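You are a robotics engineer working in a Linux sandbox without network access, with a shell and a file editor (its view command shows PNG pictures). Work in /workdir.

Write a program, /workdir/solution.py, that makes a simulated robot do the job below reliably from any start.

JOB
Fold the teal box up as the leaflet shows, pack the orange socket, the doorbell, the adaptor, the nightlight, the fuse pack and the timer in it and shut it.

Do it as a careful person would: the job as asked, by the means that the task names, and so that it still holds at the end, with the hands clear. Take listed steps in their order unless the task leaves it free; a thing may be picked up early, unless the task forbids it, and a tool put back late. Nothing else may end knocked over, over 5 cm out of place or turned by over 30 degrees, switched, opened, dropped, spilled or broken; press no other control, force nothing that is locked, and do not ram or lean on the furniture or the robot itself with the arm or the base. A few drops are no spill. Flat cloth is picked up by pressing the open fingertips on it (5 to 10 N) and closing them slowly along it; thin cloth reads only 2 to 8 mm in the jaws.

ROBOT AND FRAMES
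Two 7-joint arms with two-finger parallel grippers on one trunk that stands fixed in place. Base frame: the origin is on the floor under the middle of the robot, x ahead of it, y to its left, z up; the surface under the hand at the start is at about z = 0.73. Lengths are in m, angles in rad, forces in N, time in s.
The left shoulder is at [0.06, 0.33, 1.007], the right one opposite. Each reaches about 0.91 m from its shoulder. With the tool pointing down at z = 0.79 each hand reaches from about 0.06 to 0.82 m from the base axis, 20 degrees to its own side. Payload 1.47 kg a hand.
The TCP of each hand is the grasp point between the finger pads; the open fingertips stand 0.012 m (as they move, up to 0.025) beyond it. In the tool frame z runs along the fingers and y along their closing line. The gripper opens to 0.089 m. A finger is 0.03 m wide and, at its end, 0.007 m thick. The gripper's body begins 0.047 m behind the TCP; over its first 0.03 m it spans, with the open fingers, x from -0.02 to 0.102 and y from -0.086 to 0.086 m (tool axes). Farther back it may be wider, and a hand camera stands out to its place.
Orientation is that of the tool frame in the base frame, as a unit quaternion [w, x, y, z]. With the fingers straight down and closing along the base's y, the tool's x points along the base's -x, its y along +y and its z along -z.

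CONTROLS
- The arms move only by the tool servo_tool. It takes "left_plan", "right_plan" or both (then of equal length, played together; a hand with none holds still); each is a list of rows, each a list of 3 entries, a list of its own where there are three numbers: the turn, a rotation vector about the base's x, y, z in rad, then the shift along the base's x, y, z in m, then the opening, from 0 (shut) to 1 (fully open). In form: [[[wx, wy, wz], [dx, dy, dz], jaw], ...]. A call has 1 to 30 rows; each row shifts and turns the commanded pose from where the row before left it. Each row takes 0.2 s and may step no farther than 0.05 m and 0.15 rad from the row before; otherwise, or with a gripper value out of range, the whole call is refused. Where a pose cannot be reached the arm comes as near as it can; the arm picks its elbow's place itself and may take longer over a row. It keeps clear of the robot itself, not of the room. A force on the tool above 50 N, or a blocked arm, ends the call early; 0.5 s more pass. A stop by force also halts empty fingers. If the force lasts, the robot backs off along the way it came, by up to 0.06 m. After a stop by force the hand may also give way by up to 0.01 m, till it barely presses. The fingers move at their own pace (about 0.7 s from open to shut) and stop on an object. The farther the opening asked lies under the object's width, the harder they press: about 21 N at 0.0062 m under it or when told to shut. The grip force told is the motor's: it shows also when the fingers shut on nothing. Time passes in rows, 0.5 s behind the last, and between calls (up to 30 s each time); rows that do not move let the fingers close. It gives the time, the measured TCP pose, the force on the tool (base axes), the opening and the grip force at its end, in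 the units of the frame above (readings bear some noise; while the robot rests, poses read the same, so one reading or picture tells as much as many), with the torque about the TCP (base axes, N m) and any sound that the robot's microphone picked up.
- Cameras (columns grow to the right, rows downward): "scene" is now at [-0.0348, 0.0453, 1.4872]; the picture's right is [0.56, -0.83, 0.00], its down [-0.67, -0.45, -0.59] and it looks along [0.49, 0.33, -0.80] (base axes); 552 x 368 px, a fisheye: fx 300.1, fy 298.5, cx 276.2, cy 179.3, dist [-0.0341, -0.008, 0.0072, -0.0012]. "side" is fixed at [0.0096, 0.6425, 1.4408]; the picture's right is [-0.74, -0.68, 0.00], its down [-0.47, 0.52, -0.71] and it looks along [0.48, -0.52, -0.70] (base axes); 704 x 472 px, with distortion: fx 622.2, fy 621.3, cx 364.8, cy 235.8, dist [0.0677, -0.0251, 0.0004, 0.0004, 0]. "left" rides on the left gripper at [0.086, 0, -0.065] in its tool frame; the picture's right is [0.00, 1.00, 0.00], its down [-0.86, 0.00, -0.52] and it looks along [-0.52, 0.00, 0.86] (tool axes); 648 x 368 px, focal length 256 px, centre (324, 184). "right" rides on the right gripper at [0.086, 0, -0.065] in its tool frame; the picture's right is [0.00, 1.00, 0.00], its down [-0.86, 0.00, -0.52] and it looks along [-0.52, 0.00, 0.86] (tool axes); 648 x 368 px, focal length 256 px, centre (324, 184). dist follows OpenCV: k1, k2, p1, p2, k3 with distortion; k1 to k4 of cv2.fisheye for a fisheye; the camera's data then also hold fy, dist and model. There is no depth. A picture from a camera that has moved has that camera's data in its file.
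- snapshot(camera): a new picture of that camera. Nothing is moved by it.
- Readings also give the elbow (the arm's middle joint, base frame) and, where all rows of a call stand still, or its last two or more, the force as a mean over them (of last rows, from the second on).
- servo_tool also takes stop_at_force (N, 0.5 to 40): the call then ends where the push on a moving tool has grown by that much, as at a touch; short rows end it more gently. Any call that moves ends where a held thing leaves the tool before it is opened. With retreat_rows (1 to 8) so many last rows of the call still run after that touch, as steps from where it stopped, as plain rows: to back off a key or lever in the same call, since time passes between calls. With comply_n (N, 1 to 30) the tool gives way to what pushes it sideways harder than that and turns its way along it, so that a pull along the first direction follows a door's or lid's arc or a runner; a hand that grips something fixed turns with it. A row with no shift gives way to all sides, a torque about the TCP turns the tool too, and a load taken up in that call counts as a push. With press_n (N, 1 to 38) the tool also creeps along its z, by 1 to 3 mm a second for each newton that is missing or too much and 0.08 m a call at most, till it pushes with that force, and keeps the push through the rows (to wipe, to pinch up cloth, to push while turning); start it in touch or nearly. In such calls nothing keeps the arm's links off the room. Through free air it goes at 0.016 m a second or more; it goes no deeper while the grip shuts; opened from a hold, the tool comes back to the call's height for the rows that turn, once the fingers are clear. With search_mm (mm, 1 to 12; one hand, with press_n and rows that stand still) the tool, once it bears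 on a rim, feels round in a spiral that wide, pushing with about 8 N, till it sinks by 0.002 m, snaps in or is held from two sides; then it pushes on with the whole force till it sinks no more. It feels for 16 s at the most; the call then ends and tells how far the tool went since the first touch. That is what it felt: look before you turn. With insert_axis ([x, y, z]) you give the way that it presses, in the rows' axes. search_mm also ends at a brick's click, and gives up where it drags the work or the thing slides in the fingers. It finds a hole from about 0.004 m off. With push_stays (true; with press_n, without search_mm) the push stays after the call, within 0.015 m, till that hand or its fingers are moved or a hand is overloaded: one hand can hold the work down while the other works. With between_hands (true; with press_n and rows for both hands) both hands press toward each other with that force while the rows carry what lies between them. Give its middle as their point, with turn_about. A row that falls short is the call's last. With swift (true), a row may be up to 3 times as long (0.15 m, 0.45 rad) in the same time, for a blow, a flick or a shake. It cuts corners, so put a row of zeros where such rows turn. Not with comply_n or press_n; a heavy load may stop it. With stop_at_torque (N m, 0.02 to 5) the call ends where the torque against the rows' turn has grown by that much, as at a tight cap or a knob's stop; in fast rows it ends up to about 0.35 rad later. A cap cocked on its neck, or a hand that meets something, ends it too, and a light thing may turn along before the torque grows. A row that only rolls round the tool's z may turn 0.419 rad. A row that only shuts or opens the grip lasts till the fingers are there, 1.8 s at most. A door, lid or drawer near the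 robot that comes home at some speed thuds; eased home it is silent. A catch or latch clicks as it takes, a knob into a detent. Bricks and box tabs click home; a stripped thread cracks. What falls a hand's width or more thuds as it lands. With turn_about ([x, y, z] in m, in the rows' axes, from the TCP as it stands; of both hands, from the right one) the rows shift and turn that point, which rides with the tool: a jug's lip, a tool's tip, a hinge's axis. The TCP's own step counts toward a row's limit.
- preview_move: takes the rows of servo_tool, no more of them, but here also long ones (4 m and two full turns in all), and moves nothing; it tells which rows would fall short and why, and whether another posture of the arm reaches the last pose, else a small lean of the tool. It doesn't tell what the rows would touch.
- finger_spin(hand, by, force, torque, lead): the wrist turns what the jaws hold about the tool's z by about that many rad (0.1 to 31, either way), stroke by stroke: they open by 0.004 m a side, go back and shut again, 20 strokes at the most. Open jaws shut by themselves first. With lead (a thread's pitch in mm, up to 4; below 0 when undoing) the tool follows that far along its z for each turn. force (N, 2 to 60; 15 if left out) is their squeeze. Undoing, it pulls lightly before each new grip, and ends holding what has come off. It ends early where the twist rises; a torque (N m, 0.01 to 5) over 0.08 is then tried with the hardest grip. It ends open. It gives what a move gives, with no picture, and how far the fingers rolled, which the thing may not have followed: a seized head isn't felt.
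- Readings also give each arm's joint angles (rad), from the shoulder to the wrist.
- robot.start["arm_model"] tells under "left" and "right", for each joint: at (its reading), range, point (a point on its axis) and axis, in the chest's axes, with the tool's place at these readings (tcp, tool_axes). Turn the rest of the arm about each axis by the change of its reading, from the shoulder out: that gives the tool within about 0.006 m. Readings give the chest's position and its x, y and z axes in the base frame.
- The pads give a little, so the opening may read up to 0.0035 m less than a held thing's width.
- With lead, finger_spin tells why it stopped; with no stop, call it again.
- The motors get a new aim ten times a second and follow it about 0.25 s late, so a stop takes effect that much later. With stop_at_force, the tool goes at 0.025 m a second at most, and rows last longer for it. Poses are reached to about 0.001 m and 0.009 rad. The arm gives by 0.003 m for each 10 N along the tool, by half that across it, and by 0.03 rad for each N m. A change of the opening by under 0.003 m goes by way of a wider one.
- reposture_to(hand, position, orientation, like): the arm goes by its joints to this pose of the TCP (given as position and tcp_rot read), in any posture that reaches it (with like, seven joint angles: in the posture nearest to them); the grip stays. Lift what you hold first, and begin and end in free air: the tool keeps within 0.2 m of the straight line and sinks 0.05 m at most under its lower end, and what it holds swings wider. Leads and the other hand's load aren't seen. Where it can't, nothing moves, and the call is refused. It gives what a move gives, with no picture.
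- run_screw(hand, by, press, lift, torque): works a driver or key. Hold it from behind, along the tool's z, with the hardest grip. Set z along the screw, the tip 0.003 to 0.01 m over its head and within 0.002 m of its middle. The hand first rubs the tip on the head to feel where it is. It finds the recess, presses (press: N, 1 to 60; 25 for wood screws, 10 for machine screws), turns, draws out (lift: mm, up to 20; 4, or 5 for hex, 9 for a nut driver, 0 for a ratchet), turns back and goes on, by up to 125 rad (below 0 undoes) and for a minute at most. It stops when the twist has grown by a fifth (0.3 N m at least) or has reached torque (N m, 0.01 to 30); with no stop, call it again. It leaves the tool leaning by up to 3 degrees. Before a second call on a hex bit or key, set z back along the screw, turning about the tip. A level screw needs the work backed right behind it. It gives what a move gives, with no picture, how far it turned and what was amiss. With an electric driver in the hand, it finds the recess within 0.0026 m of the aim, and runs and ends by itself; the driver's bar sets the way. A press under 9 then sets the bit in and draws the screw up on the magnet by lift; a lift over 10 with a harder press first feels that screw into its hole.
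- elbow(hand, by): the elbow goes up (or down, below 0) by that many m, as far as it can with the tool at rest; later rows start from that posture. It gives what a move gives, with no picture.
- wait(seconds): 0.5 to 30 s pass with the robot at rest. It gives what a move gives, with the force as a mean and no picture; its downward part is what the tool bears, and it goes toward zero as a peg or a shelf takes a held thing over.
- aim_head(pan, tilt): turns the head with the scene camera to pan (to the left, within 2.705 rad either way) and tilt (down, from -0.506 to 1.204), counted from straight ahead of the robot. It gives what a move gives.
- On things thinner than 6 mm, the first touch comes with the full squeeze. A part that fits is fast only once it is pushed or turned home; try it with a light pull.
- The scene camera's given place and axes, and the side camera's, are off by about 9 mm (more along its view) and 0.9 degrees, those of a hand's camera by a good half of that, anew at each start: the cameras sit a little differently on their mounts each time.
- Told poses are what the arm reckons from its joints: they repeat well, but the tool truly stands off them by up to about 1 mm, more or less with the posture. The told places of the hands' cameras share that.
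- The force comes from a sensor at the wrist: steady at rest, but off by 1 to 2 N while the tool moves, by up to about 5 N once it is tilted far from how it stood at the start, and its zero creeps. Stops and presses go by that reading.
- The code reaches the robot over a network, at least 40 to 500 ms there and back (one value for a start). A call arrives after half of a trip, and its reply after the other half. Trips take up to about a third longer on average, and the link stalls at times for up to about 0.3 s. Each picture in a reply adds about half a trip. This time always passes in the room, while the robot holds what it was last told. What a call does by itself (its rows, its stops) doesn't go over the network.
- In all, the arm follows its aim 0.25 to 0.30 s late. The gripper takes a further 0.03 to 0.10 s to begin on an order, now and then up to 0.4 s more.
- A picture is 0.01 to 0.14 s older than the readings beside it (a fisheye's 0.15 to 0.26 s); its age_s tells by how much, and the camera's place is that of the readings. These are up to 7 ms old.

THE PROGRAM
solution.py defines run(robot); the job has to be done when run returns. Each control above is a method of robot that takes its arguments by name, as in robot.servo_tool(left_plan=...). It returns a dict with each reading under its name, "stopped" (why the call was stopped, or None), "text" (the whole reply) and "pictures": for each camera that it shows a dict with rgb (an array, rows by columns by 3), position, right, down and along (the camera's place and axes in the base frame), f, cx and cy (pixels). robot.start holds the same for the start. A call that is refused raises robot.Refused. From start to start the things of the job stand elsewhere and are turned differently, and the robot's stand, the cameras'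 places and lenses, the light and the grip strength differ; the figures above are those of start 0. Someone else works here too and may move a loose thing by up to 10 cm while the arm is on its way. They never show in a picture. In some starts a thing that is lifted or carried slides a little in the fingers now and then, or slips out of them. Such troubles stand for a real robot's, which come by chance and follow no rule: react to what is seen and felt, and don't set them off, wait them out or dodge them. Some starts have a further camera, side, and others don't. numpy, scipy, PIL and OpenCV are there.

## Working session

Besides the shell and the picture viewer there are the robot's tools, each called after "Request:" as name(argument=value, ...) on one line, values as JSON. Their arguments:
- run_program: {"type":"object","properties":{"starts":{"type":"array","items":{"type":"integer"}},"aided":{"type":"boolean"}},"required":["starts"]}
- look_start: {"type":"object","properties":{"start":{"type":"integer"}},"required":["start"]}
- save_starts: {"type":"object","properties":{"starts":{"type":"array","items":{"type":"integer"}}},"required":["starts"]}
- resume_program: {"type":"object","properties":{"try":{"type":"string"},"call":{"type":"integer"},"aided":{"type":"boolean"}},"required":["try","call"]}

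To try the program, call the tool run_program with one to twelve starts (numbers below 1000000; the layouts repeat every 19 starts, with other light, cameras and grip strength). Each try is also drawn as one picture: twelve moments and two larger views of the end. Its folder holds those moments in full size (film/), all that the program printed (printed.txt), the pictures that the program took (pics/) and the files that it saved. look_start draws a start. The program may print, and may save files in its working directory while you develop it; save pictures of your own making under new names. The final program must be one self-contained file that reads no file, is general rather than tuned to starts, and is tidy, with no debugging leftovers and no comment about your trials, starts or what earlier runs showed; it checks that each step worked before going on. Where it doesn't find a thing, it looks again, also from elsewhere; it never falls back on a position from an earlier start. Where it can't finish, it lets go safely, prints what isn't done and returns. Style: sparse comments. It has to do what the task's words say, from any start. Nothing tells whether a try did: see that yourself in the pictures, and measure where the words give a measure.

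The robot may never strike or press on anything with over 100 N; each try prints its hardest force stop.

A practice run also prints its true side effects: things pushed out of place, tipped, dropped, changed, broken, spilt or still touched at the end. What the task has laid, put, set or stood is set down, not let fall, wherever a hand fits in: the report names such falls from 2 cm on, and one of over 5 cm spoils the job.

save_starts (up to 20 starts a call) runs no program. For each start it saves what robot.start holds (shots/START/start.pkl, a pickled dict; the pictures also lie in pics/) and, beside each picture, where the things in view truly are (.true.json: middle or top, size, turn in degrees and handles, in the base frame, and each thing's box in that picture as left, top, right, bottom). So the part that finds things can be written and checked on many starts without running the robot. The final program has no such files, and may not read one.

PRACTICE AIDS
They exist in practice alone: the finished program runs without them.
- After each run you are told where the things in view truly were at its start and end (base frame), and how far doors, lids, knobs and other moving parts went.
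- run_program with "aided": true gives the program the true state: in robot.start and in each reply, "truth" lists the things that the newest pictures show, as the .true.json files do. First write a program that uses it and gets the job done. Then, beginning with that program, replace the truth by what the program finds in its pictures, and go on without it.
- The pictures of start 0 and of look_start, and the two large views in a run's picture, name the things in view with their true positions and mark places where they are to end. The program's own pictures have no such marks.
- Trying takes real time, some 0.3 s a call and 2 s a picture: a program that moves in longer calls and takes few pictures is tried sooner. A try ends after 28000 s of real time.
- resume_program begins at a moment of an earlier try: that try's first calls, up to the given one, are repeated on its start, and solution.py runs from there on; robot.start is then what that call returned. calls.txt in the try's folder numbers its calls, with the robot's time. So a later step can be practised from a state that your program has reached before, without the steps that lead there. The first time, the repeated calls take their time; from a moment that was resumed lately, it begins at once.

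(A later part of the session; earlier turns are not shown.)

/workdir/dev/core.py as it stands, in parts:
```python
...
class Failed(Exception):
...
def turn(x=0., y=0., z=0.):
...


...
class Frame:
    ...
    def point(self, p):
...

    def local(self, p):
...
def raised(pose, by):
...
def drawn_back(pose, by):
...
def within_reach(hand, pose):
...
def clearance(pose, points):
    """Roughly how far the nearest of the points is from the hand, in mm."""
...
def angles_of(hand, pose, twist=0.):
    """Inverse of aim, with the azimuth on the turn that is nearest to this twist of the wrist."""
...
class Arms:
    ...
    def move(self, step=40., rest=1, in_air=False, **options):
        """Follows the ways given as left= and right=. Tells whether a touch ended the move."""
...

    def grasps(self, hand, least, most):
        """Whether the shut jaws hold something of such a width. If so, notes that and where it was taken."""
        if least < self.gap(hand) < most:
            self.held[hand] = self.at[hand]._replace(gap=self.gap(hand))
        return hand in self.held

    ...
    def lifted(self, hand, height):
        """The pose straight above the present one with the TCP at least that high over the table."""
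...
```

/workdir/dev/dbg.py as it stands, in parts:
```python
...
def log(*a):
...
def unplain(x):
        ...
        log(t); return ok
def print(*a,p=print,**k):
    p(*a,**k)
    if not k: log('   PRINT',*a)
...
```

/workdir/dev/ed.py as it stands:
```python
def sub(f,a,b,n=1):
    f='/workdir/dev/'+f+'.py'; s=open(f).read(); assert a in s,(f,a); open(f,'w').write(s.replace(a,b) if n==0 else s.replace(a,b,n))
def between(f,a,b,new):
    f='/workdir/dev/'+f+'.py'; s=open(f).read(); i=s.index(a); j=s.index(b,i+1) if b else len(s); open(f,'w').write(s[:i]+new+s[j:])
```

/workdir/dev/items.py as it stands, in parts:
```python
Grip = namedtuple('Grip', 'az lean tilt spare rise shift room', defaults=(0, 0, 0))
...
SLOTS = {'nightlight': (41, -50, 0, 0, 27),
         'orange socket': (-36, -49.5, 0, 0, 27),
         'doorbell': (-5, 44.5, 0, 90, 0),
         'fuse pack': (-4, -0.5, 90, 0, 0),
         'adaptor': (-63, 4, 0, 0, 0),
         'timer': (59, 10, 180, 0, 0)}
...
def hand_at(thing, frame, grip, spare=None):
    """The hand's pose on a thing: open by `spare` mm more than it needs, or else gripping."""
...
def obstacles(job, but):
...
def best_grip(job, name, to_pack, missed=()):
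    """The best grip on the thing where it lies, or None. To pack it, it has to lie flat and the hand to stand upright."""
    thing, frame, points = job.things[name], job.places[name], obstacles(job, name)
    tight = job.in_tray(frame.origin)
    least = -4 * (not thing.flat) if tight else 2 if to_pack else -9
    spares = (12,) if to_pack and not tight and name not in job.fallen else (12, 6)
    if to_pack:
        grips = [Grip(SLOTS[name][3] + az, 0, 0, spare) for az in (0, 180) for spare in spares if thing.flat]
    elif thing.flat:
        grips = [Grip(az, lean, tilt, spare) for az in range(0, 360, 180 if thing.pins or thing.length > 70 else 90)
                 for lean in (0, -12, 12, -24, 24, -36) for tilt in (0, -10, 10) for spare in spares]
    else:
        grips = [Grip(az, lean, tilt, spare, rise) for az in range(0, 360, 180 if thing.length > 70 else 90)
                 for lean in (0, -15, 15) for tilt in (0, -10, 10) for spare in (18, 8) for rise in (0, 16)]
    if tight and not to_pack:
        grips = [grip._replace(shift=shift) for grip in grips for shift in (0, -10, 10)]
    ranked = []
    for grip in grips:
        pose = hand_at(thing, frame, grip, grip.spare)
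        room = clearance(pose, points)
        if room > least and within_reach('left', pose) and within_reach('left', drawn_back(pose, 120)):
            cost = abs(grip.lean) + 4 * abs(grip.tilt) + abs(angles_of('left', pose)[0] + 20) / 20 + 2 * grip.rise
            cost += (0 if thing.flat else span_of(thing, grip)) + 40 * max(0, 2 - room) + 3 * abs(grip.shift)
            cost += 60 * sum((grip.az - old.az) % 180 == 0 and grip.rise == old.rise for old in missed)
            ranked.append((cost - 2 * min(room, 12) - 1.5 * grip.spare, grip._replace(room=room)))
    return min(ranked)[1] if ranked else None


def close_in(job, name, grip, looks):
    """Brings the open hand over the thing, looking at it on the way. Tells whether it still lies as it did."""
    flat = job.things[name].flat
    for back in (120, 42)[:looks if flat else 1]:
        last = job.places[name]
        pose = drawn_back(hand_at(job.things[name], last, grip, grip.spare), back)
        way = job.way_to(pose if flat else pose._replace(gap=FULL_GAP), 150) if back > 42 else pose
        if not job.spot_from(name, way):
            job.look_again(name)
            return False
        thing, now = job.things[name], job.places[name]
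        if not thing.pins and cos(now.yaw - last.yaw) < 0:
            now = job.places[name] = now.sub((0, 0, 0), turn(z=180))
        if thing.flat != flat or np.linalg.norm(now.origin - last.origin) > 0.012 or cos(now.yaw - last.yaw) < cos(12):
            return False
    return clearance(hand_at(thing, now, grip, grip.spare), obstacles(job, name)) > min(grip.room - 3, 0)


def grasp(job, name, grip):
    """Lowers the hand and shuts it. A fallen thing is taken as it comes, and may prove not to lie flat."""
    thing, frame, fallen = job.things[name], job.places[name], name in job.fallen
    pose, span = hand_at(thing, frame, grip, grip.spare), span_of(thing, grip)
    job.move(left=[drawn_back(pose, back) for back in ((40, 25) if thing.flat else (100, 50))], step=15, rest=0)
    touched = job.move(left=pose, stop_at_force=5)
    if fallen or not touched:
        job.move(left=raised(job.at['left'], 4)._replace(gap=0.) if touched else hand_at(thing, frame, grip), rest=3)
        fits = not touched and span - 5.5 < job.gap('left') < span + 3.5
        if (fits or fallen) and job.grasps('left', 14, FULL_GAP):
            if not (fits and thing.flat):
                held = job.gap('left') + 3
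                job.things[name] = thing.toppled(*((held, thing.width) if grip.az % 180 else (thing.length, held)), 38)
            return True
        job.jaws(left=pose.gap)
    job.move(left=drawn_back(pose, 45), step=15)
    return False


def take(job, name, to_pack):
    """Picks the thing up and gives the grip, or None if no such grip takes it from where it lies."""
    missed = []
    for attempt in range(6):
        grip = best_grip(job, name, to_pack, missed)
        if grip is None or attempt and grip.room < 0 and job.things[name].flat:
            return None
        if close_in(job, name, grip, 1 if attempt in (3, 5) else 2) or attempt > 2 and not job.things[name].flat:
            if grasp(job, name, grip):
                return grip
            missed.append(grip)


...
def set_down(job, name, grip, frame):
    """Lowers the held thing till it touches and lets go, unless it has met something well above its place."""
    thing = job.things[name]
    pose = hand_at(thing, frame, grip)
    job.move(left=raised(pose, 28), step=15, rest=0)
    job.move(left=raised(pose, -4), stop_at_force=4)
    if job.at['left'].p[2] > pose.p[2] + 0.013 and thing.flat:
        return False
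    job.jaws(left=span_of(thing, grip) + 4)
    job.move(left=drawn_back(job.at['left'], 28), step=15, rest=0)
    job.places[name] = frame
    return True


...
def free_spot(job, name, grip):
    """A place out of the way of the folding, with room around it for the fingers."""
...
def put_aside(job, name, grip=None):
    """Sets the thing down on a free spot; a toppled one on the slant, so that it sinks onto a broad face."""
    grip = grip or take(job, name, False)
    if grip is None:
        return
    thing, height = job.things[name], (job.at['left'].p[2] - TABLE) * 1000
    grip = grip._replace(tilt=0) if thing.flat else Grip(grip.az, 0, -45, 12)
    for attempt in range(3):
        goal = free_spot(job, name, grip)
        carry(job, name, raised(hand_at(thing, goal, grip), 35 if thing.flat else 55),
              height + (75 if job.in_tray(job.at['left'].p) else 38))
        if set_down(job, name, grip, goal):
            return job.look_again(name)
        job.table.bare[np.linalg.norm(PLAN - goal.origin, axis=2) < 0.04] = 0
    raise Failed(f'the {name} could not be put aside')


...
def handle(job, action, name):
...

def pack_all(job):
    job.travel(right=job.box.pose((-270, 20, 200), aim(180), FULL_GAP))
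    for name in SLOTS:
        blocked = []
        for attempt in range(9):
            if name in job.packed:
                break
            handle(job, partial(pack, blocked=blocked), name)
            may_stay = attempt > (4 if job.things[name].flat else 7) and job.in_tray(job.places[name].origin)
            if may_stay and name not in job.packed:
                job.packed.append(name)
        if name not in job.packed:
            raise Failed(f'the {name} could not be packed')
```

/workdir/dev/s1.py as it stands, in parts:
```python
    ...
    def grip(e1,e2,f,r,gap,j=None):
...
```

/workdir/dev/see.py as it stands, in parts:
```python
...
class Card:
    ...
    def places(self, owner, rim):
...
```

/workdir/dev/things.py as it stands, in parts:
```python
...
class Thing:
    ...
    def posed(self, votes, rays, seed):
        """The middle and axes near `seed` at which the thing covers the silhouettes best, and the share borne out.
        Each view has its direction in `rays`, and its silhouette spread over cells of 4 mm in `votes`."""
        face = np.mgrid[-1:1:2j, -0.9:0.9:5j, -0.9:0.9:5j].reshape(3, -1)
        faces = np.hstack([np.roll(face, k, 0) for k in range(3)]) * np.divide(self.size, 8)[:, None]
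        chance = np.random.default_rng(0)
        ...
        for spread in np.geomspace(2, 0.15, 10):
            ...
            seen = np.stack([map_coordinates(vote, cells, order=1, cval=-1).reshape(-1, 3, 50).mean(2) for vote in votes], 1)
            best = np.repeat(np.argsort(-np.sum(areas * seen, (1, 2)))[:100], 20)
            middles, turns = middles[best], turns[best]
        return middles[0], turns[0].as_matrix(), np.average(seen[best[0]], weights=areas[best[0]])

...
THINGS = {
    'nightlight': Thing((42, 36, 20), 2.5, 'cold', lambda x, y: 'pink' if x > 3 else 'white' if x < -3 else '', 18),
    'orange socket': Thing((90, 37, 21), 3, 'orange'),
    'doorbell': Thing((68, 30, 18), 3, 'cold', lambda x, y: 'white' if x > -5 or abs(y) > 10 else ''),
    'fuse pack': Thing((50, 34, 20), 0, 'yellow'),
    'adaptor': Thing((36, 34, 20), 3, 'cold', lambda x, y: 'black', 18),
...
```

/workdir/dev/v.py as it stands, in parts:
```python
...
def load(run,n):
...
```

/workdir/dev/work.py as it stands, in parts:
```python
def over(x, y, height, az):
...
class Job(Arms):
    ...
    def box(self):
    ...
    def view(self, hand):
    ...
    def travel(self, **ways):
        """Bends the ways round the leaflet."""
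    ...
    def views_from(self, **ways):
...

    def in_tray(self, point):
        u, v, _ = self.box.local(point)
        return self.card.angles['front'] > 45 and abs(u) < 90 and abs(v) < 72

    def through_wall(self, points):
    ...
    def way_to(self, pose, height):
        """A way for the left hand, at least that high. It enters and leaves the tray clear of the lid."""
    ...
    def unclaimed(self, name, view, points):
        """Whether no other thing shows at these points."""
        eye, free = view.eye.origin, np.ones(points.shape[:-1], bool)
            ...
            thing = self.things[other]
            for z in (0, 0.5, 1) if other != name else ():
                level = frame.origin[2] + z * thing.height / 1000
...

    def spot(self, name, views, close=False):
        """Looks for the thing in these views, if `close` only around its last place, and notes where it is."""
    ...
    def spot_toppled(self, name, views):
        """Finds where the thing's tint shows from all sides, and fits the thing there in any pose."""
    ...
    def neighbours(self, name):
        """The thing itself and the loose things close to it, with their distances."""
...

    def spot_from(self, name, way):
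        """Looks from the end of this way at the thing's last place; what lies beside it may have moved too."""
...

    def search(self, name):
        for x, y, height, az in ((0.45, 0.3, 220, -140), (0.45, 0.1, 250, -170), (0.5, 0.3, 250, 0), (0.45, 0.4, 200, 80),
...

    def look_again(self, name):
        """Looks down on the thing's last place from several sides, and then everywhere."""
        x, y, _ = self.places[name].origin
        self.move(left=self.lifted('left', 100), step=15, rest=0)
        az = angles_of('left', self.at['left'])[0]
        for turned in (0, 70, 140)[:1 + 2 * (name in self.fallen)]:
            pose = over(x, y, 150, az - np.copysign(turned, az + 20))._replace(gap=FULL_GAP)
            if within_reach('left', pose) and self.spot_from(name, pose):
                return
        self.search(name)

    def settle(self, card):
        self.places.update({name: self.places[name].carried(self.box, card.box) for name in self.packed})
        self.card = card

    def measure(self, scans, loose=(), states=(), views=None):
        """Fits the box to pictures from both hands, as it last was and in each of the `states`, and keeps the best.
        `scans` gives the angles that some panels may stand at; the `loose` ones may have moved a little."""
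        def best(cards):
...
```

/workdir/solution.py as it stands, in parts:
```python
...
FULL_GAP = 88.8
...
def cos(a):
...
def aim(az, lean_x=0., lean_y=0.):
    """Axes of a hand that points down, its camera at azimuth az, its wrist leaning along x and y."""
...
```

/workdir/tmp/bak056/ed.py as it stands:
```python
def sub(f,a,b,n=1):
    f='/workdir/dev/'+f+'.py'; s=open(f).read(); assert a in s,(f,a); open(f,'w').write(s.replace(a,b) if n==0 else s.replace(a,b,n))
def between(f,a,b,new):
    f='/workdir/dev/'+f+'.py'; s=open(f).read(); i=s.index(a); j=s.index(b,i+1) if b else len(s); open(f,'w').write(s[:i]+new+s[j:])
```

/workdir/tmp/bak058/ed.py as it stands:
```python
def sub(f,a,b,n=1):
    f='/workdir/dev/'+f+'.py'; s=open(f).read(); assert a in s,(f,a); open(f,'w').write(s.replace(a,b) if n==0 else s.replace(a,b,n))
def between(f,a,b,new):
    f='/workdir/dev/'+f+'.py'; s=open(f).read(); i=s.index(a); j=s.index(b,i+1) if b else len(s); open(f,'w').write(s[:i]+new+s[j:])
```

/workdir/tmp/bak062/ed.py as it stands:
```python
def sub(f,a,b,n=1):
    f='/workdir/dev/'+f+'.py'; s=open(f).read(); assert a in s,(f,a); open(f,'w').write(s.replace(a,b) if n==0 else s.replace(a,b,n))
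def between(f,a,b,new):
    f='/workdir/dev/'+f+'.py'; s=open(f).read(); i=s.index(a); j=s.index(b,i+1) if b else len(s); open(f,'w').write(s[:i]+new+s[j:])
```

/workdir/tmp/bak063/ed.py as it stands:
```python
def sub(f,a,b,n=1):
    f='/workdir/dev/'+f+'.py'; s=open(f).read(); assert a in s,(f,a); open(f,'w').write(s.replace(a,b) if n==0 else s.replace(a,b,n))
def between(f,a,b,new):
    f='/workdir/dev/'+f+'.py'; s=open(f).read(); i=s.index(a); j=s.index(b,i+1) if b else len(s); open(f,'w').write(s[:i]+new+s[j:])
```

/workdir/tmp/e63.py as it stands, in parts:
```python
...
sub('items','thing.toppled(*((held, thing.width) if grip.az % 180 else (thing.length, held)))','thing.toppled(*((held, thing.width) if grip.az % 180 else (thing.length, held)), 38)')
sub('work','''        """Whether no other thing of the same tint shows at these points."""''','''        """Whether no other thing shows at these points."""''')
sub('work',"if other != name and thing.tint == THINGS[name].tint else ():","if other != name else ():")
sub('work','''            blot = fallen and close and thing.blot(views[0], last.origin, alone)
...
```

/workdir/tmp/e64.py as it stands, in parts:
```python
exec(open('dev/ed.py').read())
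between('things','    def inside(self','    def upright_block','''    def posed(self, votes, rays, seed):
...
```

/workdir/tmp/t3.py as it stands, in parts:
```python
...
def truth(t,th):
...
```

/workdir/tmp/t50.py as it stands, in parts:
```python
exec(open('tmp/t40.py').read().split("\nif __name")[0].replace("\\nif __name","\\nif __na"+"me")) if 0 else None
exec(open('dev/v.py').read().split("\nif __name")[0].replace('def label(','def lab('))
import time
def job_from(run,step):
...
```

View /workdir/tmp/a.png

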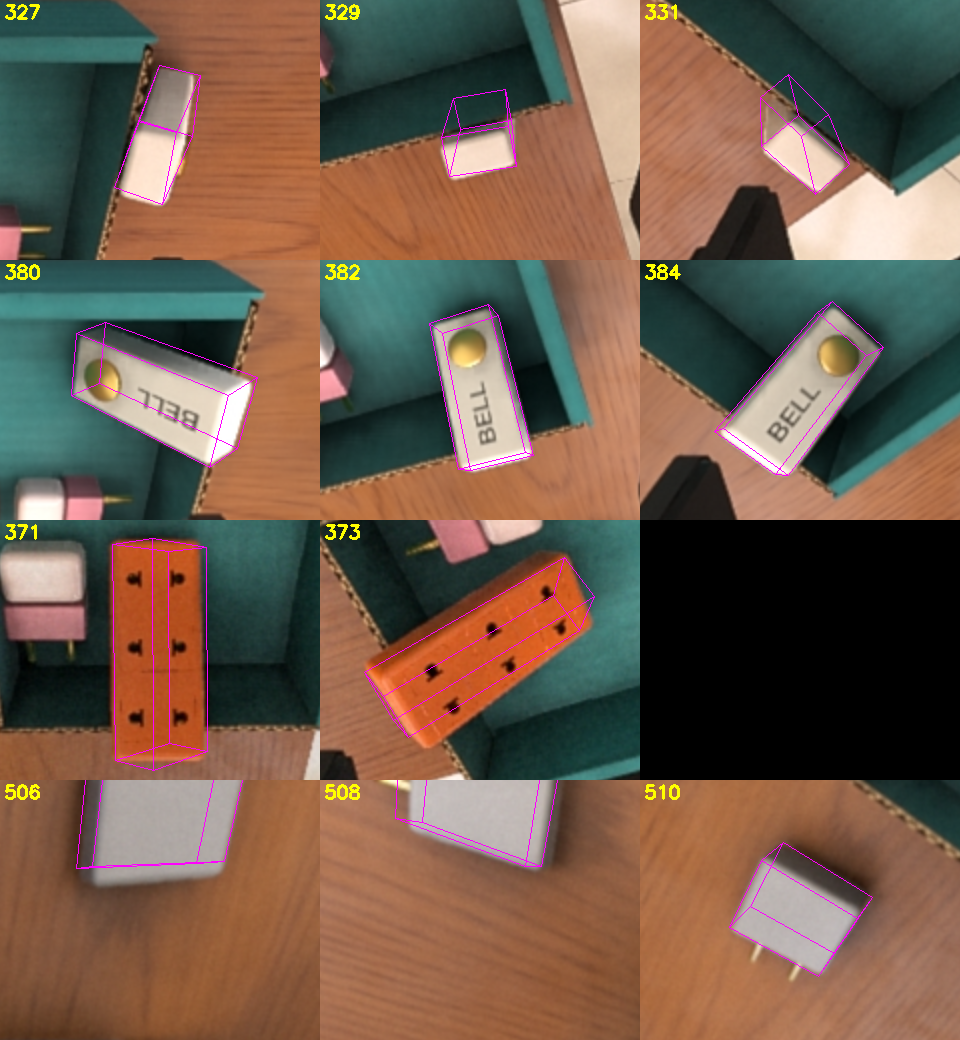

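```bash
cd /workdir && cat > tmp/e65.py <<'EOF'
exec(open('dev/ed.py').read())
sub('things',"""            best = np.repeat(np.argsort(-np.sum(areas * seen, (1, 2)))[:100], 20)
""","""            askew = abs(turns.as_matrix()[:, 2]).min(1)
            best = np.repeat(np.argsort(-np.sum(areas * seen, (1, 2)) * (1 - 0.15 * askew))[:100], 20)
""")
sub('work','''    def in_tray(self, point):
        u, v, _ = self.box.local(point)
        return self.card.angles['front'] > 45 and abs(u) < 90 and abs(v) < 72
''','''    def in_tray(self, point, margin=0):
        u, v, _ = self.box.local(point)
        return self.card.angles['front'] > 45 and abs(u) < 90 + margin and abs(v) < 72 + margin
''')
between('work','    def spot_from','    def search','''    def spot_close(self, name, view):
        """Looks around the thing's last place; what lies beside it may have moved too."""
        for other in self.neighbours(name):
            if other != name:
                self.spot(other, [view])
        return self.spot(name, [view], close=True)

''')
between('work','    def look_again','    def settle','''    def look_again(self, name):
        """Looks down on the thing's last place, if it has fallen from several sides, and then everywhere."""
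        fallen, views = name in self.fallen, []
        self.move(left=self.lifted('left', 100), step=15, rest=0)
        for height in (150, 175)[:1 + fallen]:
            last, az = self.places[name].origin[:2], angles_of('left', self.at['left'])[0]
            for turned in (0, 80, 160)[:1 + 2 * fallen]:
                pose = over(*last, height, az - np.copysign(turned, az + 20))._replace(gap=FULL_GAP)
                if within_reach('left', pose):
                    views += self.views_from(left=pose)
                    if self.spot_close(name, views[-1]):
                        return
            if fallen and len(views) > 1 and self.spot_toppled(name, views):
                if height > 150 or np.linalg.norm(self.places[name].origin[:2] - last) < 0.06:
                    return
        self.search(name)

''')
between('items','def close_in','def grasp','''def close_in(job, name, grip, looks):
    """Brings the open hand over the thing, looking at it on the way. Tells whether it still lies as it did."""
    for back in (120, 42)[:looks]:
        last = job.places[name]
        pose = drawn_back(hand_at(job.things[name], last, grip, grip.spare), back)
        job.travel(left=job.way_to(pose, 150) if back > 42 else pose)
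        if not job.things[name].flat:
            return True
        if not job.spot_close(name, job.view('left')):
            job.look_again(name)
            return False
        thing, now = job.things[name], job.places[name]
        if not thing.pins and cos(now.yaw - last.yaw) < 0:
            now = job.places[name] = now.sub((0, 0, 0), turn(z=180))
        if np.linalg.norm(now.origin - last.origin) > 0.012 or cos(now.yaw - last.yaw) < cos(12):
            return False
    return clearance(hand_at(thing, now, grip, grip.spare), obstacles(job, name)) > min(grip.room - 3, 0)


''')
sub('items','(100, 50))]','(100, 70))]')
sub('items','''        if close_in(job, name, grip, 1 if attempt in (3, 5) else 2) or attempt > 2 and not job.things[name].flat:
            if grasp(job, name, grip):
                return grip
            missed.append(grip)
''','''        if close_in(job, name, grip, 1 if attempt in (3, 5) else 2):
            if grasp(job, name, grip):
                return grip
            missed.append(grip)
            if not job.things[name].flat:
                job.look_again(name)
''')
sub('items','''for spare in (18, 8) for rise in (0, 16)]''','''for spare in (18, 8)
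                 for rise in np.arange(0, max(thing.height - 19, 1), 14)]''')
sub('items',"    job.move(left=raised(pose, 28), step=15, rest=0)\n","    job.move(left=raised(pose, 28 if thing.flat else 55), step=15, rest=0)\n")
sub('items',"job.in_tray(job.at['left'].p) else 38","job.in_tray(job.at['left'].p, 50) else 38")
between('items','def pack_all',None,'''def lets_lid_pass(job, name):
    u, v, z = job.box.local(job.places[name].point(job.things[name].shell)).T
    return abs(u).max() < 85 and abs(v).max() < 66 and z.max() < 48


def pack_all(job):
    job.travel(right=job.box.pose((-270, 20, 200), aim(180), FULL_GAP))
    for name in SLOTS:
        blocked = []
        for attempt in range(10):
            if name in job.packed:
                break
            handle(job, partial(pack, blocked=blocked), name)
            may_stay = attempt > 4 and lets_lid_pass(job, name) or attempt == 9 and job.in_tray(job.places[name].origin)
            if may_stay and name not in job.packed:
                job.packed.append(name)
        if name not in job.packed:
            raise Failed(f'the {name} could not be packed')
''')
sub('dbg','''def print(*a,p=print''','''    def spot_toppled(s,name,views):
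        t0=time.process_time(); ok=super().spot_toppled(name,views); share,mid,axes,_=vars(s).pop('dbg'); T=s.robot.truth.get(name); th=s.things[name]
        log(f'   toppled {name} {ok} fallen v{",".join(str(v.n) for v in views)} {time.process_time()-t0:.0f}s share {share:.2f} box{s.box.local(mid)} up{abs(axes[2])*10} size{np.array(th.size)}'+(f' err{(mid-T["centre"])*1000}' if T else '')); return ok
def print(*a,p=print''')
EOF
python3 tmp/e65.py; grep -n "spot_from\|blot" dev/{core,see,things,table,work,items,fold,main,dbg}.py; python3 tmp/t50.py 063_start107:door:327,329,331 063_start112:door:380,382,384 063_start108:orange:371,373 063_start116:timer:506,508,510 063_start108:orange:373,375,377
cat >> tmp/t50.py <<'EOF'
EOF
cat > tmp/t51.py <<'EOF'
exec(open('tmp/t50.py').read().split("ims=[]")[0].replace('split("\\nif __name")','split("\\nif __name")'))
for a in sys.argv[1:]:
    run,name,ns=a.split(':'); name=[n for n in THINGS if n.startswith(name)][0]; vs=[load(run,int(n)) for n in ns.split(',')]
    j=job_from(run,14); j.card=unplain(vs[0].d['card']); j.places=unplain(vs[0].d['places']); j.spot_toppled(name,vs)
    t=time.time(); g=best_grip(j,name,False); print(a,np.array(j.things[name].size),g,round(time.time()-t,1)); print('   aside',free_spot(j,name,Grip(g.az,0,-45,12)).origin*1000)
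EOF
python3 tmp/t51.py 063_start107:door:327,329,331 063_start112:door:380,382,384 063_start108:orange:371,373
```

```text
063_start107:door:327,329,331 True 0.53 1.2s err [-1.   1.1 -4.8] z 0.765 up [8.9 0.  4.6] [47.5 30.2 54.3] 85 -90.0 [68. 30. 20.] 3128
063_start112:door:380,382,384 True 0.81 1.2s err [ 1.3  2.3 -1.6] z 0.766 up [8.  0.2 6.1] [55.5 31.6 52.9] -88 -90.0 [68. 30. 20.] 5421
063_start108:orange:371,373 True 0.71 0.8s err [-1.2  3.1 -2.7] z 0.769 up [5.5 0.  8.3] [86.6 37.2 53.6] 91 -90.0 [90. 37. 21.] 7208
063_start116:timer:506,508,510 True 0.27 1.2s err [ 1.3 -4.1 -2.6] z 0.74 up [ 0.1  0.9 10. ] [45.5 44.2 18.6] 91 5.0 [44. 62. 21.] 902
063_start108:orange:373,375,377 True 0.76 1.2s err [-1.   4.8 -4.1] z 0.769 up [4.8 0.  8.7] [88.9 37.2 51.1] -90 -90.0 [90. 37. 21.] 9980
063_start107:door:327,329,331 [47.5 30.2 54.3] Grip(az=180, lean=0, tilt=0, spare=18, rise=np.float64(0.0), shift=0, room=np.float64(2.1584135111878524)) 0.0
   aside [355. 275. 730.]
063_start112:door:380,382,384 [55.5 31.6 52.9] Grip(az=0, lean=0, tilt=0, spare=8, rise=np.float64(14.0), shift=0, room=np.float64(4.052472878171628)) 0.1
   aside [400. 335. 730.]
063_start108:orange:371,373 [86.6 37.2 53.6] Grip(az=180, lean=0, tilt=0, spare=18, rise=np.float64(0.0), shift=0, room=np.float64(2.3287617310483526)) 0.1
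   aside [310. 275. 730.]
```

```bash
cd /workdir && cat > tmp/e66.py <<'EOF'
exec(open('dev/ed.py').read())
sub('work','''        """Whether no other thing shows at these points."""''','''        """Whether no other thing of the same tint shows at these points."""''')
sub('work',"if other != name else ():","if other != name and thing.tint == THINGS[name].tint else ():")
EOF
python3 tmp/e66.py; python3 tmp/t50.py 063_start107:door:327,329,331 063_start112:door:380,382,384; dev/mk traydrops=0.4 drops=0.1
```

```text
063_start107:door:327,329,331 True 0.53 1.2s err [-1.   1.1 -4.8] z 0.765 up [8.9 0.  4.6] [47.5 30.2 54.3] 85 -90.0 [68. 30. 20.] 3128
063_start112:door:380,382,384 True 0.81 1.1s err [ 1.3  2.3 -1.6] z 0.766 up [8.  0.2 6.1] [55.5 31.6 52.9] -88 -90.0 [68. 30. 20.] 5421
```

Request:
run_program(starts=[118,119,120,121,122,123,124,125,126,127,128,129], aided=true)

```text
start 118: the program ran to its end; ended at 6641 s after 4049 calls; force stops 0; side effects: fuse pack was let fall 4 cm into its place; picture: runs/064_start118/film.png
truly, at the start (base frame, m): teal box middle [0.539, -0.127, 0.731], turned 147.0 degrees; orange socket middle [0.551, 0.262, 0.74], turned -50.0 degrees; teal box inside top [0.538, -0.128, 0.733], turned 147.0 degrees; doorbell middle [0.409, 0.042, 0.74], turned -148.0 degrees; adaptor middle [0.755, 0.212, 0.74], turned 138.0 degrees; nightlight middle [0.673, 0.072, 0.74], turned 28.0 degrees; fuse pack middle [0.562, 0.126, 0.74], turned -159.0 degrees; timer middle [0.472, 0.143, 0.74], turned 2.0 degrees; teal box back wall middle [0.484, -0.209, 0.731], turned to -0.0 degrees (shut 90.0, open 0.0); teal box right back ear middle [0.388, -0.145, 0.731], turned to 0.0 degrees (shut 90.0, open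 0.0); teal box lid middle [0.433, -0.288, 0.731], turned to -0.0 degrees (shut 90.0, open 0.0); teal box right side middle [0.442, -0.063, 0.731], turned to 0.0 degrees (shut 90.0, open 0.0); teal box right lid wing middle [0.343, -0.232, 0.731], turned to 0.0 degrees (shut 90.0, open 0.0); teal box left back ear middle [0.582, -0.273, 0.731], turned to 0.0 degrees (shut 90.0, open 0.0); teal box left lid wing middle [0.52, -0.348, 0.731], turned to 0.0 degrees (shut 90.0, open 0.0); teal box left side middle [0.636, -0.191, 0.731], turned to 0.0 degrees (shut 90.0, open 0.0)
truly, at the end (base frame, m): teal box middle [0.424, -0.001, 0.731], turned -89.0 degrees; orange socket middle [0.474, -0.035, 0.743], turned 91.0 degrees; teal box inside top [0.425, -0.001, 0.733], turned -89.0 degrees; doorbell middle [0.378, -0.007, 0.743], turned -88.0 degrees; adaptor middle [0.726, 0.276, 0.74], turned 90.0 degrees; nightlight middle [0.472, 0.047, 0.743], turned -179.0 degrees; fuse pack middle [0.552, 0.349, 0.747], turned -94.0 degrees; timer middle [0.469, 0.275, 0.74], turned 90.0 degrees; teal box right lid wing middle [0.576, -0.095, 0.826], turned to 55.0 degrees (shut 90.0, open 0.0); teal box left lid wing middle [0.571, 0.101, 0.826], turned to 55.1 degrees (shut 90.0, open 0.0); teal box left side middle [0.421, 0.091, 0.756], turned to 89.5 degrees (shut 90.0, open 0.0); teal box right side middle [0.426, -0.093, 0.756], turned to 89.0 degrees (shut 90.0, open 0.0); teal box right back ear middle [0.495, -0.063, 0.756], turned to 91.6 degrees (shut 90.0, open 0.0); teal box left back ear middle [0.492, 0.065, 0.756], turned to 91.8 degrees (shut 90.0, open 0.0); teal box wall top middle [0.353, -0.002, 0.781], turned to 84.1 degrees (shut 90.0, open 0.0);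 teal box lid flap middle [0.624, 0.004, 0.882], turned to 61.8 degrees (shut 90.0, open 0.0)
truly, parts that move: teal box back wall turns from 90 (shut) to 0 (open) degrees: -0 at the start, -0.5 to 40.5 on the way, 40.5 at the end; teal box right back ear turns from 90 (shut) to 0 (open) degrees: 0 at the start, -4.1 to 161.3 on the way, 91.6 at the end; teal box lid turns from 90 (shut) to 0 (open) degrees: -0 at the start, -0.3 to 18.2 on the way, 6 at the end; teal box right side turns from 90 (shut) to 0 (open) degrees: 0 at the start, 0 to 137.4 on the way, 89 at the end; teal box right lid wing turns from 90 (shut) to 0 (open) degrees: 0 at the start, -0.1 to 107.1 on the way, 55 at the end; teal box left back ear turns from 90 (shut) to 0 (open) degrees: 0 at the start, -1.3 to 160.4 on the way, 91.8 at the end; teal box left lid wing turns from 90 (shut) to 0 (open) degrees: 0 at the start, -0.1 to 108.3 on the way, 55.1 at the end; teal box left side turns from 90 (shut) to 0 (open) degrees: 0 at the start, 0 to 135.3 on the way, 89.5 at the end
Trouble while trying to pack the things: the fuse pack could not be packed
Trouble while trying to pack the things: the fuse pack could not be packed
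Trouble while trying to pack the things: the fuse pack could not be packed
Trouble while trying to pack the things: the fuse pack could not be packed

start 119: the program ran to its end; ended at 1410 s after 607 calls; force stops 0; side effects: pk bell was dropped, not set down; doorbell was let fall 6 cm into its place; picture: runs/064_start119/film.png
truly, at the start (base frame, m): teal box middle [0.459, -0.228, 0.731], turned -148.0 degrees; orange socket middle [0.62, 0.209, 0.74], turned 11.0 degrees; teal box inside top [0.46, -0.229, 0.733], turned -148.0 degrees; doorbell middle [0.399, 0.097, 0.74], turned -127.0 degrees; adaptor middle [0.619, 0.091, 0.74], turned 102.0 degrees; nightlight middle [0.35, -0.037, 0.74], turned -87.0 degrees; fuse pack middle [0.483, 0.017, 0.74], turned -74.0 degrees; timer middle [0.612, 0.003, 0.74], turned 32.0 degrees; teal box left back ear middle [0.609, -0.249, 0.731], turned to 0.0 degrees (shut 90.0, open 0.0); teal box back wall middle [0.511, -0.311, 0.731], turned to -0.0 degrees (shut 90.0, open 0.0); teal box left side middle [0.557, -0.166, 0.731], turned to 0.0 degrees (shut 90.0, open 0.0); teal box left lid wing middle [0.652, -0.337, 0.731], turned to 0.0 degrees (shut 90.0, open 0.0); teal box lid middle [0.561, -0.391, 0.731], turned to 0.0 degrees (shut 90.0, open 0.0); teal box left front ear middle [0.504, -0.081, 0.731], turned to -0.0 degrees (shut 90.0, open 0.0); teal box right back ear middle [0.413, -0.373, 0.731], turned to 0.0 degrees (shut 90.0, open 0.0); teal box front wall middle [0.406, -0.144, 0.731], turned to -0.0 degrees (shut 90.0, open 0.0)
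truly, at the end (base frame, m): teal box middle [0.374, 0.001, 0.731], turned -90.0 degrees; orange socket middle [0.424, -0.036, 0.743], turned 89.0 degrees; teal box inside top [0.376, 0.001, 0.733], turned -90.0 degrees; doorbell middle [0.329, -0.002, 0.743], turned -91.0 degrees; adaptor middle [0.368, -0.052, 0.743], turned 179.0 degrees; nightlight middle [0.426, 0.049, 0.743], turned 179.0 degrees; fuse pack middle [0.373, -0.003, 0.743], turned -91.0 degrees; timer middle [0.364, 0.051, 0.743], turned 0.0 degrees; teal box left lid wing middle [0.379, 0.088, 0.762], turned to 87.8 degrees (shut 90.0, open 0.0); teal box right lid wing middle [0.378, -0.087, 0.762], turned to 87.7 degrees (shut 90.0, open 0.0); teal box left side middle [0.375, 0.092, 0.756], turned to 89.5 degrees (shut 90.0, open 0.0); teal box right side middle [0.374, -0.091, 0.756], turned to 89.2 degrees (shut 90.0, open 0.0); teal box left back ear middle [0.446, 0.064, 0.756], turned to 89.4 degrees (shut 90.0, open 0.0); teal box left front ear middle [0.304, 0.064, 0.756], turned to 89.6 degrees (shut 90.0, open 0.0); teal box right front ear middle [0.303, -0.061, 0.756], turned to 89.6 degrees (shut 90.0, open 0.0); teal box lid middle [0.381, 0.001, 0.78], turned to 92.6 degrees (shut 90.0, open 0.0)
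truly, parts that move: teal box left back ear turns from 90 (shut) to 0 (open) degrees: 0 at the start, -3.6 to 164.2 on the way, 89.4 at the end; teal box back wall turns from 90 (shut) to 0 (open) degrees: -0 at the start, -0.4 to 87.9 on the way, 87.4 at the end; teal box left side turns from 90 (shut) to 0 (open) degrees: 0 at the start, 0 to 137 on the way, 89.5 at the end; teal box left lid wing turns from 90 (shut) to 0 (open) degrees: 0 at the start, 0 to 108.1 on the way, 87.8 at the end; teal box lid turns from 90 (shut) to 0 (open) degrees: 0 at the start, -0.3 to 92.6 on the way, 92.6 at the end; teal box left front ear turns from 90 (shut) to 0 (open) degrees: -0 at the start, -3.5 to 143.7 on the way, 89.6 at the end; teal box right back ear turns from 90 (shut) to 0 (open) degrees: 0 at the start, -2.7 to 155 on the way, 89.5 at the end; teal box front wall turns from 90 (shut) to 0 (open) degrees: -0 at the start, -0 to 90.8 on the way, 89.4 at the end
Trouble while trying to fold and lock the front wall: the tray has slid in the jaws

start 120: the program ran to its end; ended at 1357 s after 581 calls; force stops 0; side effects: none; picture: runs/064_start120/film.png
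truly, at the start (base frame, m): teal box middle [0.382, -0.167, 0.731], turned 179.0 degrees; orange socket middle [0.26, 0.193, 0.74], turned -70.0 degrees; teal box inside top [0.382, -0.169, 0.733], turned 179.0 degrees; doorbell middle [0.545, 0.19, 0.74], turned 46.0 degrees; adaptor middle [0.508, 0.034, 0.74], turned 57.0 degrees; nightlight middle [0.356, 0.257, 0.74], turned 153.0 degrees; fuse pack middle [0.456, 0.155, 0.74], turned -68.0 degrees; timer middle [0.368, 0.155, 0.74], turned 133.0 degrees; teal box left front ear middle [0.501, -0.07, 0.731], turned to -0.0 degrees (shut 90.0, open 0.0); teal box front wall middle [0.385, -0.068, 0.731], turned to -0.0 degrees (shut 90.0, open 0.0); teal box wall top middle [0.386, -0.04, 0.731], turned to -0.0 degrees (shut 90.0, open 0.0); teal box left side middle [0.499, -0.17, 0.731], turned to 0.0 degrees (shut 90.0, open 0.0); teal box inner wall middle [0.386, -0.013, 0.731], turned to -0.0 degrees (shut 90.0, open 0.0); box leaflet middle [0.714, -0.131, 0.863], turned -105.0 degrees; teal box left back ear middle [0.496, -0.268, 0.731], turned to 0.0 degrees (shut 90.0, open 0.0); teal box right front ear middle [0.269, -0.064, 0.731], turned to -0.0 degrees (shut 90.0, open 0.0)
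truly, at the end (base frame, m): teal box middle [0.369, -0.002, 0.731], turned -91.0 degrees; orange socket middle [0.42, -0.04, 0.743], turned 89.0 degrees; teal box inside top [0.371, -0.002, 0.733], turned -91.0 degrees; doorbell middle [0.327, -0.006, 0.743], turned -91.0 degrees; adaptor middle [0.364, -0.058, 0.743], turned 179.0 degrees; nightlight middle [0.421, 0.047, 0.743], turned 180.0 degrees; fuse pack middle [0.375, -0.006, 0.743], turned 89.0 degrees; timer middle [0.361, 0.05, 0.743], turned -1.0 degrees; teal box right lid wing middle [0.372, -0.09, 0.762], turned to 87.7 degrees (shut 90.0, open 0.0); teal box left lid wing middle [0.374, 0.085, 0.762], turned to 87.8 degrees (shut 90.0, open 0.0); teal box right side middle [0.368, -0.094, 0.756], turned to 89.3 degrees (shut 90.0, open 0.0); teal box left side middle [0.37, 0.089, 0.756], turned to 89.5 degrees (shut 90.0, open 0.0); teal box left back ear middle [0.441, 0.061, 0.756], turned to 89.4 degrees (shut 90.0, open 0.0); teal box right back ear middle [0.439, -0.067, 0.756], turned to 89.5 degrees (shut 90.0, open 0.0); teal box right front ear middle [0.298, -0.064, 0.756], turned to 89.6 degrees (shut 90.0, open 0.0); teal box left front ear middle [0.299, 0.061, 0.756], turned to 89.6 degrees (shut 90.0, open 0.0)
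truly, parts that move: teal box left front ear turns from 90 (shut) to 0 (open) degrees: -0 at the start, -1.6 to 146.4 on the way, 89.6 at the end; teal box front wall turns from 90 (shut) to 0 (open) degrees: -0 at the start, -0 to 91.2 on the way, 89.4 at the end; teal box wall top turns from 90 (shut) to 0 (open) degrees: -0 at the start, -0 to 97.6 on the way, 84.5 at the end; teal box left side turns from 90 (shut) to 0 (open) degrees: 0 at the start, 0 to 135.7 on the way, 89.5 at the end; teal box inner wall turns from 90 (shut) to 0 (open) degrees: -0 at the start, -0 to 108.8 on the way, 94.6 at the end; teal box left back ear turns from 90 (shut) to 0 (open) degrees: 0 at the start, -1.7 to 160.2 on the way, 89.4 at the end; teal box right front ear turns from 90 (shut) to 0 (open) degrees: -0 at the start, -3.4 to 146.1 on the way, 89.6 at the end; teal box back wall turns from 90 (shut) to 0 (open) degrees: -0 at the start, -0.4 to 89.8 on the way, 87.4 at the end
Trouble while trying to tuck the flap in: the left hand cannot reach its place

start 121: the program ran to its end; ended at 1118 s after 495 calls; force stops 0; side effects: pk socket was dropped, not set down; orange socket was let fall 6 cm into its place; picture: runs/064_start121/film.png
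truly, at the start (base frame, m): teal box middle [0.486, -0.064, 0.731], turned -167.0 degrees; orange socket middle [0.312, 0.352, 0.74], turned -70.0 degrees; teal box inside top [0.486, -0.066, 0.733], turned -167.0 degrees; doorbell middle [0.642, 0.293, 0.74], turned -94.0 degrees; adaptor middle [0.452, 0.156, 0.74], turned 91.0 degrees; nightlight middle [0.577, 0.422, 0.74], turned -6.0 degrees; fuse pack middle [0.498, 0.322, 0.74], turned -10.0 degrees; timer middle [0.527, 0.201, 0.74], turned -22.0 degrees; teal box left side middle [0.599, -0.038, 0.731], turned to 0.0 degrees (shut 90.0, open 0.0); box leaflet middle [0.778, -0.058, 0.863], turned -94.0 degrees; teal box left front ear middle [0.576, 0.06, 0.731], turned to -0.0 degrees (shut 90.0, open 0.0); teal box front wall middle [0.463, 0.032, 0.731], turned to -0.0 degrees (shut 90.0, open 0.0); teal box left back ear middle [0.621, -0.133, 0.731], turned to 0.0 degrees (shut 90.0, open 0.0); teal box wall top middle [0.457, 0.059, 0.731], turned to -0.0 degrees (shut 90.0, open 0.0); teal box back wall middle [0.508, -0.16, 0.731], turned to -0.0 degrees (shut 90.0, open 0.0); teal box inner wall middle [0.45, 0.086, 0.731], turned to -0.0 degrees (shut 90.0, open 0.0)
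truly, at the end (base frame, m): teal box middle [0.376, 0.001, 0.731], turned -90.0 degrees; orange socket middle [0.388, 0.026, 0.743], turned -89.0 degrees; teal box inside top [0.377, 0.001, 0.733], turned -90.0 degrees; doorbell middle [0.328, -0.002, 0.743], turned -92.0 degrees; adaptor middle [0.373, -0.054, 0.763], turned 0.0 degrees; nightlight middle [0.427, 0.05, 0.743], turned -180.0 degrees; fuse pack middle [0.377, -0.052, 0.743], turned 0.0 degrees; timer middle [0.384, 0.046, 0.764], turned 0.0 degrees; teal box right lid wing middle [0.378, -0.087, 0.767], turned to 87.5 degrees (shut 90.0, open 0.0); teal box left lid wing middle [0.379, 0.089, 0.767], turned to 87.7 degrees (shut 90.0, open 0.0); teal box right side middle [0.375, -0.091, 0.756], turned to 88.9 degrees (shut 90.0, open 0.0); teal box left side middle [0.376, 0.093, 0.756], turned to 89.6 degrees (shut 90.0, open 0.0); teal box right back ear middle [0.446, -0.064, 0.757], turned to 89.4 degrees (shut 90.0, open 0.0); teal box left back ear middle [0.447, 0.065, 0.756], turned to 89.4 degrees (shut 90.0, open 0.0); teal box left front ear middle [0.305, 0.064, 0.756], turned to 89.6 degrees (shut 90.0, open 0.0); teal box lid middle [0.383, 0.001, 0.786], turned to 88.6 degrees (shut 90.0, open 0.0)
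truly, parts that move: teal box left side turns from 90 (shut) to 0 (open) degrees: 0 at the start, 0 to 135.4 on the way, 89.6 at the end; teal box left front ear turns from 90 (shut) to 0 (open) degrees: -0 at the start, -1.4 to 145.3 on the way, 89.6 at the end; teal box front wall turns from 90 (shut) to 0 (open) degrees: -0 at the start, -0 to 90.8 on the way, 89.4 at the end; teal box left back ear turns from 90 (shut) to 0 (open) degrees: 0 at the start, -1.5 to 161.4 on the way, 89.4 at the end; teal box wall top turns from 90 (shut) to 0 (open) degrees: -0 at the start, -0 to 97.7 on the way, 84.1 at the end; teal box back wall turns from 90 (shut) to 0 (open) degrees: -0 at the start, -0.4 to 90.5 on the way, 87.1 at the end; teal box inner wall turns from 90 (shut) to 0 (open) degrees: -0 at the start, -0 to 109.1 on the way, 95 at the end; teal box right back ear turns from 90 (shut) to 0 (open) degrees: 0 at the start, -1.7 to 161.7 on the way, 89.4 at the end
Trouble while trying to tuck the flap in: the flap does not go in

start 122: the program ran to its end; ended at 1350 s after 602 calls; force stops 0; side effects: pk fuses was dropped, not set down; fuse pack was let fall 6 cm into its place; picture: runs/064_start122/film.png
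truly, at the start (base frame, m): teal box middle [0.486, -0.101, 0.731], turned -175.0 degrees; orange socket middle [0.351, 0.178, 0.74], turned -78.0 degrees; teal box inside top [0.486, -0.102, 0.733], turned -175.0 degrees; doorbell middle [0.589, 0.111, 0.74], turned -89.0 degrees; adaptor middle [0.427, 0.145, 0.74], turned 151.0 degrees; nightlight middle [0.709, 0.194, 0.74], turned -143.0 degrees; fuse pack middle [0.474, 0.288, 0.74], turned -175.0 degrees; timer middle [0.54, 0.338, 0.74], turned 21.0 degrees; teal box right side middle [0.371, -0.111, 0.731], turned to 0.0 degrees (shut 90.0, open 0.0); teal box front wall middle [0.478, -0.002, 0.731], turned to -0.0 degrees (shut 90.0, open 0.0); teal box back wall middle [0.495, -0.199, 0.731], turned to -0.0 degrees (shut 90.0, open 0.0); teal box wall top middle [0.475, 0.026, 0.731], turned to -0.0 degrees (shut 90.0, open 0.0); teal box right front ear middle [0.362, -0.011, 0.731], turned to -0.0 degrees (shut 90.0, open 0.0); teal box right back ear middle [0.379, -0.209, 0.731], turned to 0.0 degrees (shut 90.0, open 0.0); teal box inner wall middle [0.473, 0.053, 0.731], turned to -0.0 degrees (shut 90.0, open 0.0); teal box left side middle [0.602, -0.091, 0.731], turned to 0.0 degrees (shut 90.0, open 0.0)
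truly, at the end (base frame, m): teal box middle [0.366, 0.0, 0.731], turned -90.0 degrees; orange socket middle [0.417, -0.037, 0.743], turned 89.0 degrees; teal box inside top [0.368, 0.0, 0.733], turned -90.0 degrees; doorbell middle [0.32, -0.005, 0.743], turned -88.0 degrees; adaptor middle [0.364, -0.055, 0.743], turned 180.0 degrees; nightlight middle [0.418, 0.051, 0.743], turned -179.0 degrees; fuse pack middle [0.33, 0.071, 0.75], turned -178.0 degrees; timer middle [0.365, 0.039, 0.743], turned 90.0 degrees; teal box left lid wing middle [0.369, 0.087, 0.767], turned to 87.6 degrees (shut 90.0, open 0.0); teal box right lid wing middle [0.37, -0.088, 0.767], turned to 87.5 degrees (shut 90.0, open 0.0); teal box left side middle [0.366, 0.091, 0.756], turned to 89.0 degrees (shut 90.0, open 0.0); teal box right side middle [0.367, -0.092, 0.756], turned to 88.8 degrees (shut 90.0, open 0.0); teal box left back ear middle [0.437, 0.064, 0.756], turned to 89.4 degrees (shut 90.0, open 0.0); teal box right back ear middle [0.438, -0.065, 0.757], turned to 89.4 degrees (shut 90.0, open 0.0); teal box right front ear middle [0.296, -0.064, 0.757], turned to 89.6 degrees (shut 90.0, open 0.0); teal box left front ear middle [0.295, 0.062, 0.757], turned to 89.6 degrees (shut 90.0, open 0.0)
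truly, parts that move: teal box right side turns from 90 (shut) to 0 (open) degrees: 0 at the start, 0 to 137.8 on the way, 88.8 at the end; teal box front wall turns from 90 (shut) to 0 (open) degrees: -0 at the start, -0 to 91.1 on the way, 89.4 at the end; teal box back wall turns from 90 (shut) to 0 (open) degrees: -0 at the start, -0.4 to 89.9 on the way, 87.1 at the end; teal box wall top turns from 90 (shut) to 0 (open) degrees: -0 at the start, -0 to 97.5 on the way, 83.2 at the end; teal box right front ear turns from 90 (shut) to 0 (open) degrees: -0 at the start, -4.7 to 146.5 on the way, 89.6 at the end; teal box right back ear turns from 90 (shut) to 0 (open) degrees: 0 at the start, -4.8 to 161.7 on the way, 89.4 at the end; teal box inner wall turns from 90 (shut) to 0 (open) degrees: -0 at the start, -0 to 108.9 on the way, 95.9 at the end; teal box left side turns from 90 (shut) to 0 (open) degrees: 0 at the start, 0 to 135.5 on the way, 89 at the end
Trouble while trying to tuck the flap in: the flap does not go in
Trouble while trying to tuck the flap in: the flap does not go in
Trouble while trying to tuck the flap in: the flap does not go in
Trouble while trying to tuck the flap in: the flap does not go in

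start 123: the program ran to its end; ended at 1371 s after 547 calls; force stops 0; side effects: none; picture: runs/064_start123/film.png
truly, at the start (base frame, m): teal box middle [0.422, -0.035, 0.731], turned -175.0 degrees; orange socket middle [0.419, 0.262, 0.74], turned -180.0 degrees; teal box inside top [0.422, -0.036, 0.733], turned -175.0 degrees; doorbell middle [0.429, 0.384, 0.74], turned -91.0 degrees; adaptor middle [0.618, 0.311, 0.74], turned -179.0 degrees; nightlight middle [0.321, 0.337, 0.74], turned 120.0 degrees; fuse pack middle [0.469, 0.207, 0.74], turned -88.0 degrees; timer middle [0.543, 0.212, 0.74], turned 88.0 degrees; teal box left side middle [0.538, -0.024, 0.731], turned to 0.0 degrees (shut 90.0, open 0.0); teal box back wall middle [0.431, -0.133, 0.731], turned to -0.0 degrees (shut 90.0, open 0.0); teal box front wall middle [0.413, 0.064, 0.731], turned to -0.0 degrees (shut 90.0, open 0.0); teal box left back ear middle [0.547, -0.122, 0.731], turned to 0.0 degrees (shut 90.0, open 0.0); teal box left front ear middle [0.529, 0.075, 0.731], turned to -0.0 degrees (shut 90.0, open 0.0); teal box wall top middle [0.411, 0.091, 0.731], turned to -0.0 degrees (shut 90.0, open 0.0); teal box right side middle [0.306, -0.045, 0.731], turned to 0.0 degrees (shut 90.0, open 0.0); teal box inner wall middle [0.408, 0.119, 0.731], turned to -0.0 degrees (shut 90.0, open 0.0)
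truly, at the end (base frame, m): teal box middle [0.37, -0.001, 0.731], turned -90.0 degrees; orange socket middle [0.42, -0.039, 0.743], turned -91.0 degrees; teal box inside top [0.371, -0.001, 0.733], turned -90.0 degrees; doorbell middle [0.324, -0.006, 0.743], turned -91.0 degrees; adaptor middle [0.365, -0.055, 0.743], turned 179.0 degrees; nightlight middle [0.421, 0.046, 0.743], turned 179.0 degrees; fuse pack middle [0.369, -0.005, 0.743], turned 89.0 degrees; timer middle [0.361, 0.05, 0.743], turned -1.0 degrees; teal box left lid wing middle [0.373, 0.086, 0.762], turned to 87.7 degrees (shut 90.0, open 0.0); teal box right lid wing middle [0.371, -0.089, 0.762], turned to 87.7 degrees (shut 90.0, open 0.0); teal box left side middle [0.37, 0.09, 0.756], turned to 89.3 degrees (shut 90.0, open 0.0); teal box right side middle [0.369, -0.093, 0.756], turned to 89.2 degrees (shut 90.0, open 0.0); teal box left back ear middle [0.441, 0.062, 0.756], turned to 90.0 degrees (shut 90.0, open 0.0); teal box left front ear middle [0.299, 0.062, 0.756], turned to 89.6 degrees (shut 90.0, open 0.0); teal box right back ear middle [0.44, -0.066, 0.756], turned to 89.9 degrees (shut 90.0, open 0.0); teal box right front ear middle [0.298, -0.063, 0.756], turned to 89.6 degrees (shut 90.0, open 0.0)
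truly, parts that move: teal box left side turns from 90 (shut) to 0 (open) degrees: 0 at the start, 0 to 135.1 on the way, 89.3 at the end; teal box back wall turns from 90 (shut) to 0 (open) degrees: -0 at the start, -0.4 to 90.5 on the way, 89.3 at the end; teal box front wall turns from 90 (shut) to 0 (open) degrees: -0 at the start, -0 to 91 on the way, 89.4 at the end; teal box left back ear turns from 90 (shut) to 0 (open) degrees: 0 at the start, -1 to 159.5 on the way, 90 at the end; teal box left front ear turns from 90 (shut) to 0 (open) degrees: -0 at the start, -1 to 146.4 on the way, 89.6 at the end; teal box wall top turns from 90 (shut) to 0 (open) degrees: -0 at the start, -0 to 97.8 on the way, 85.1 at the end; teal box right side turns from 90 (shut) to 0 (open) degrees: 0 at the start, 0 to 136.7 on the way, 89.2 at the end; teal box inner wall turns from 90 (shut) to 0 (open) degrees: -0 at the start, -0 to 108.8 on the way, 94.1 at the end

start 124: the program ran to its end; ended at 1593 s after 809 calls; force stops 0; side effects: adaptor was let fall 5 cm into its place; picture: runs/064_start124/film.png
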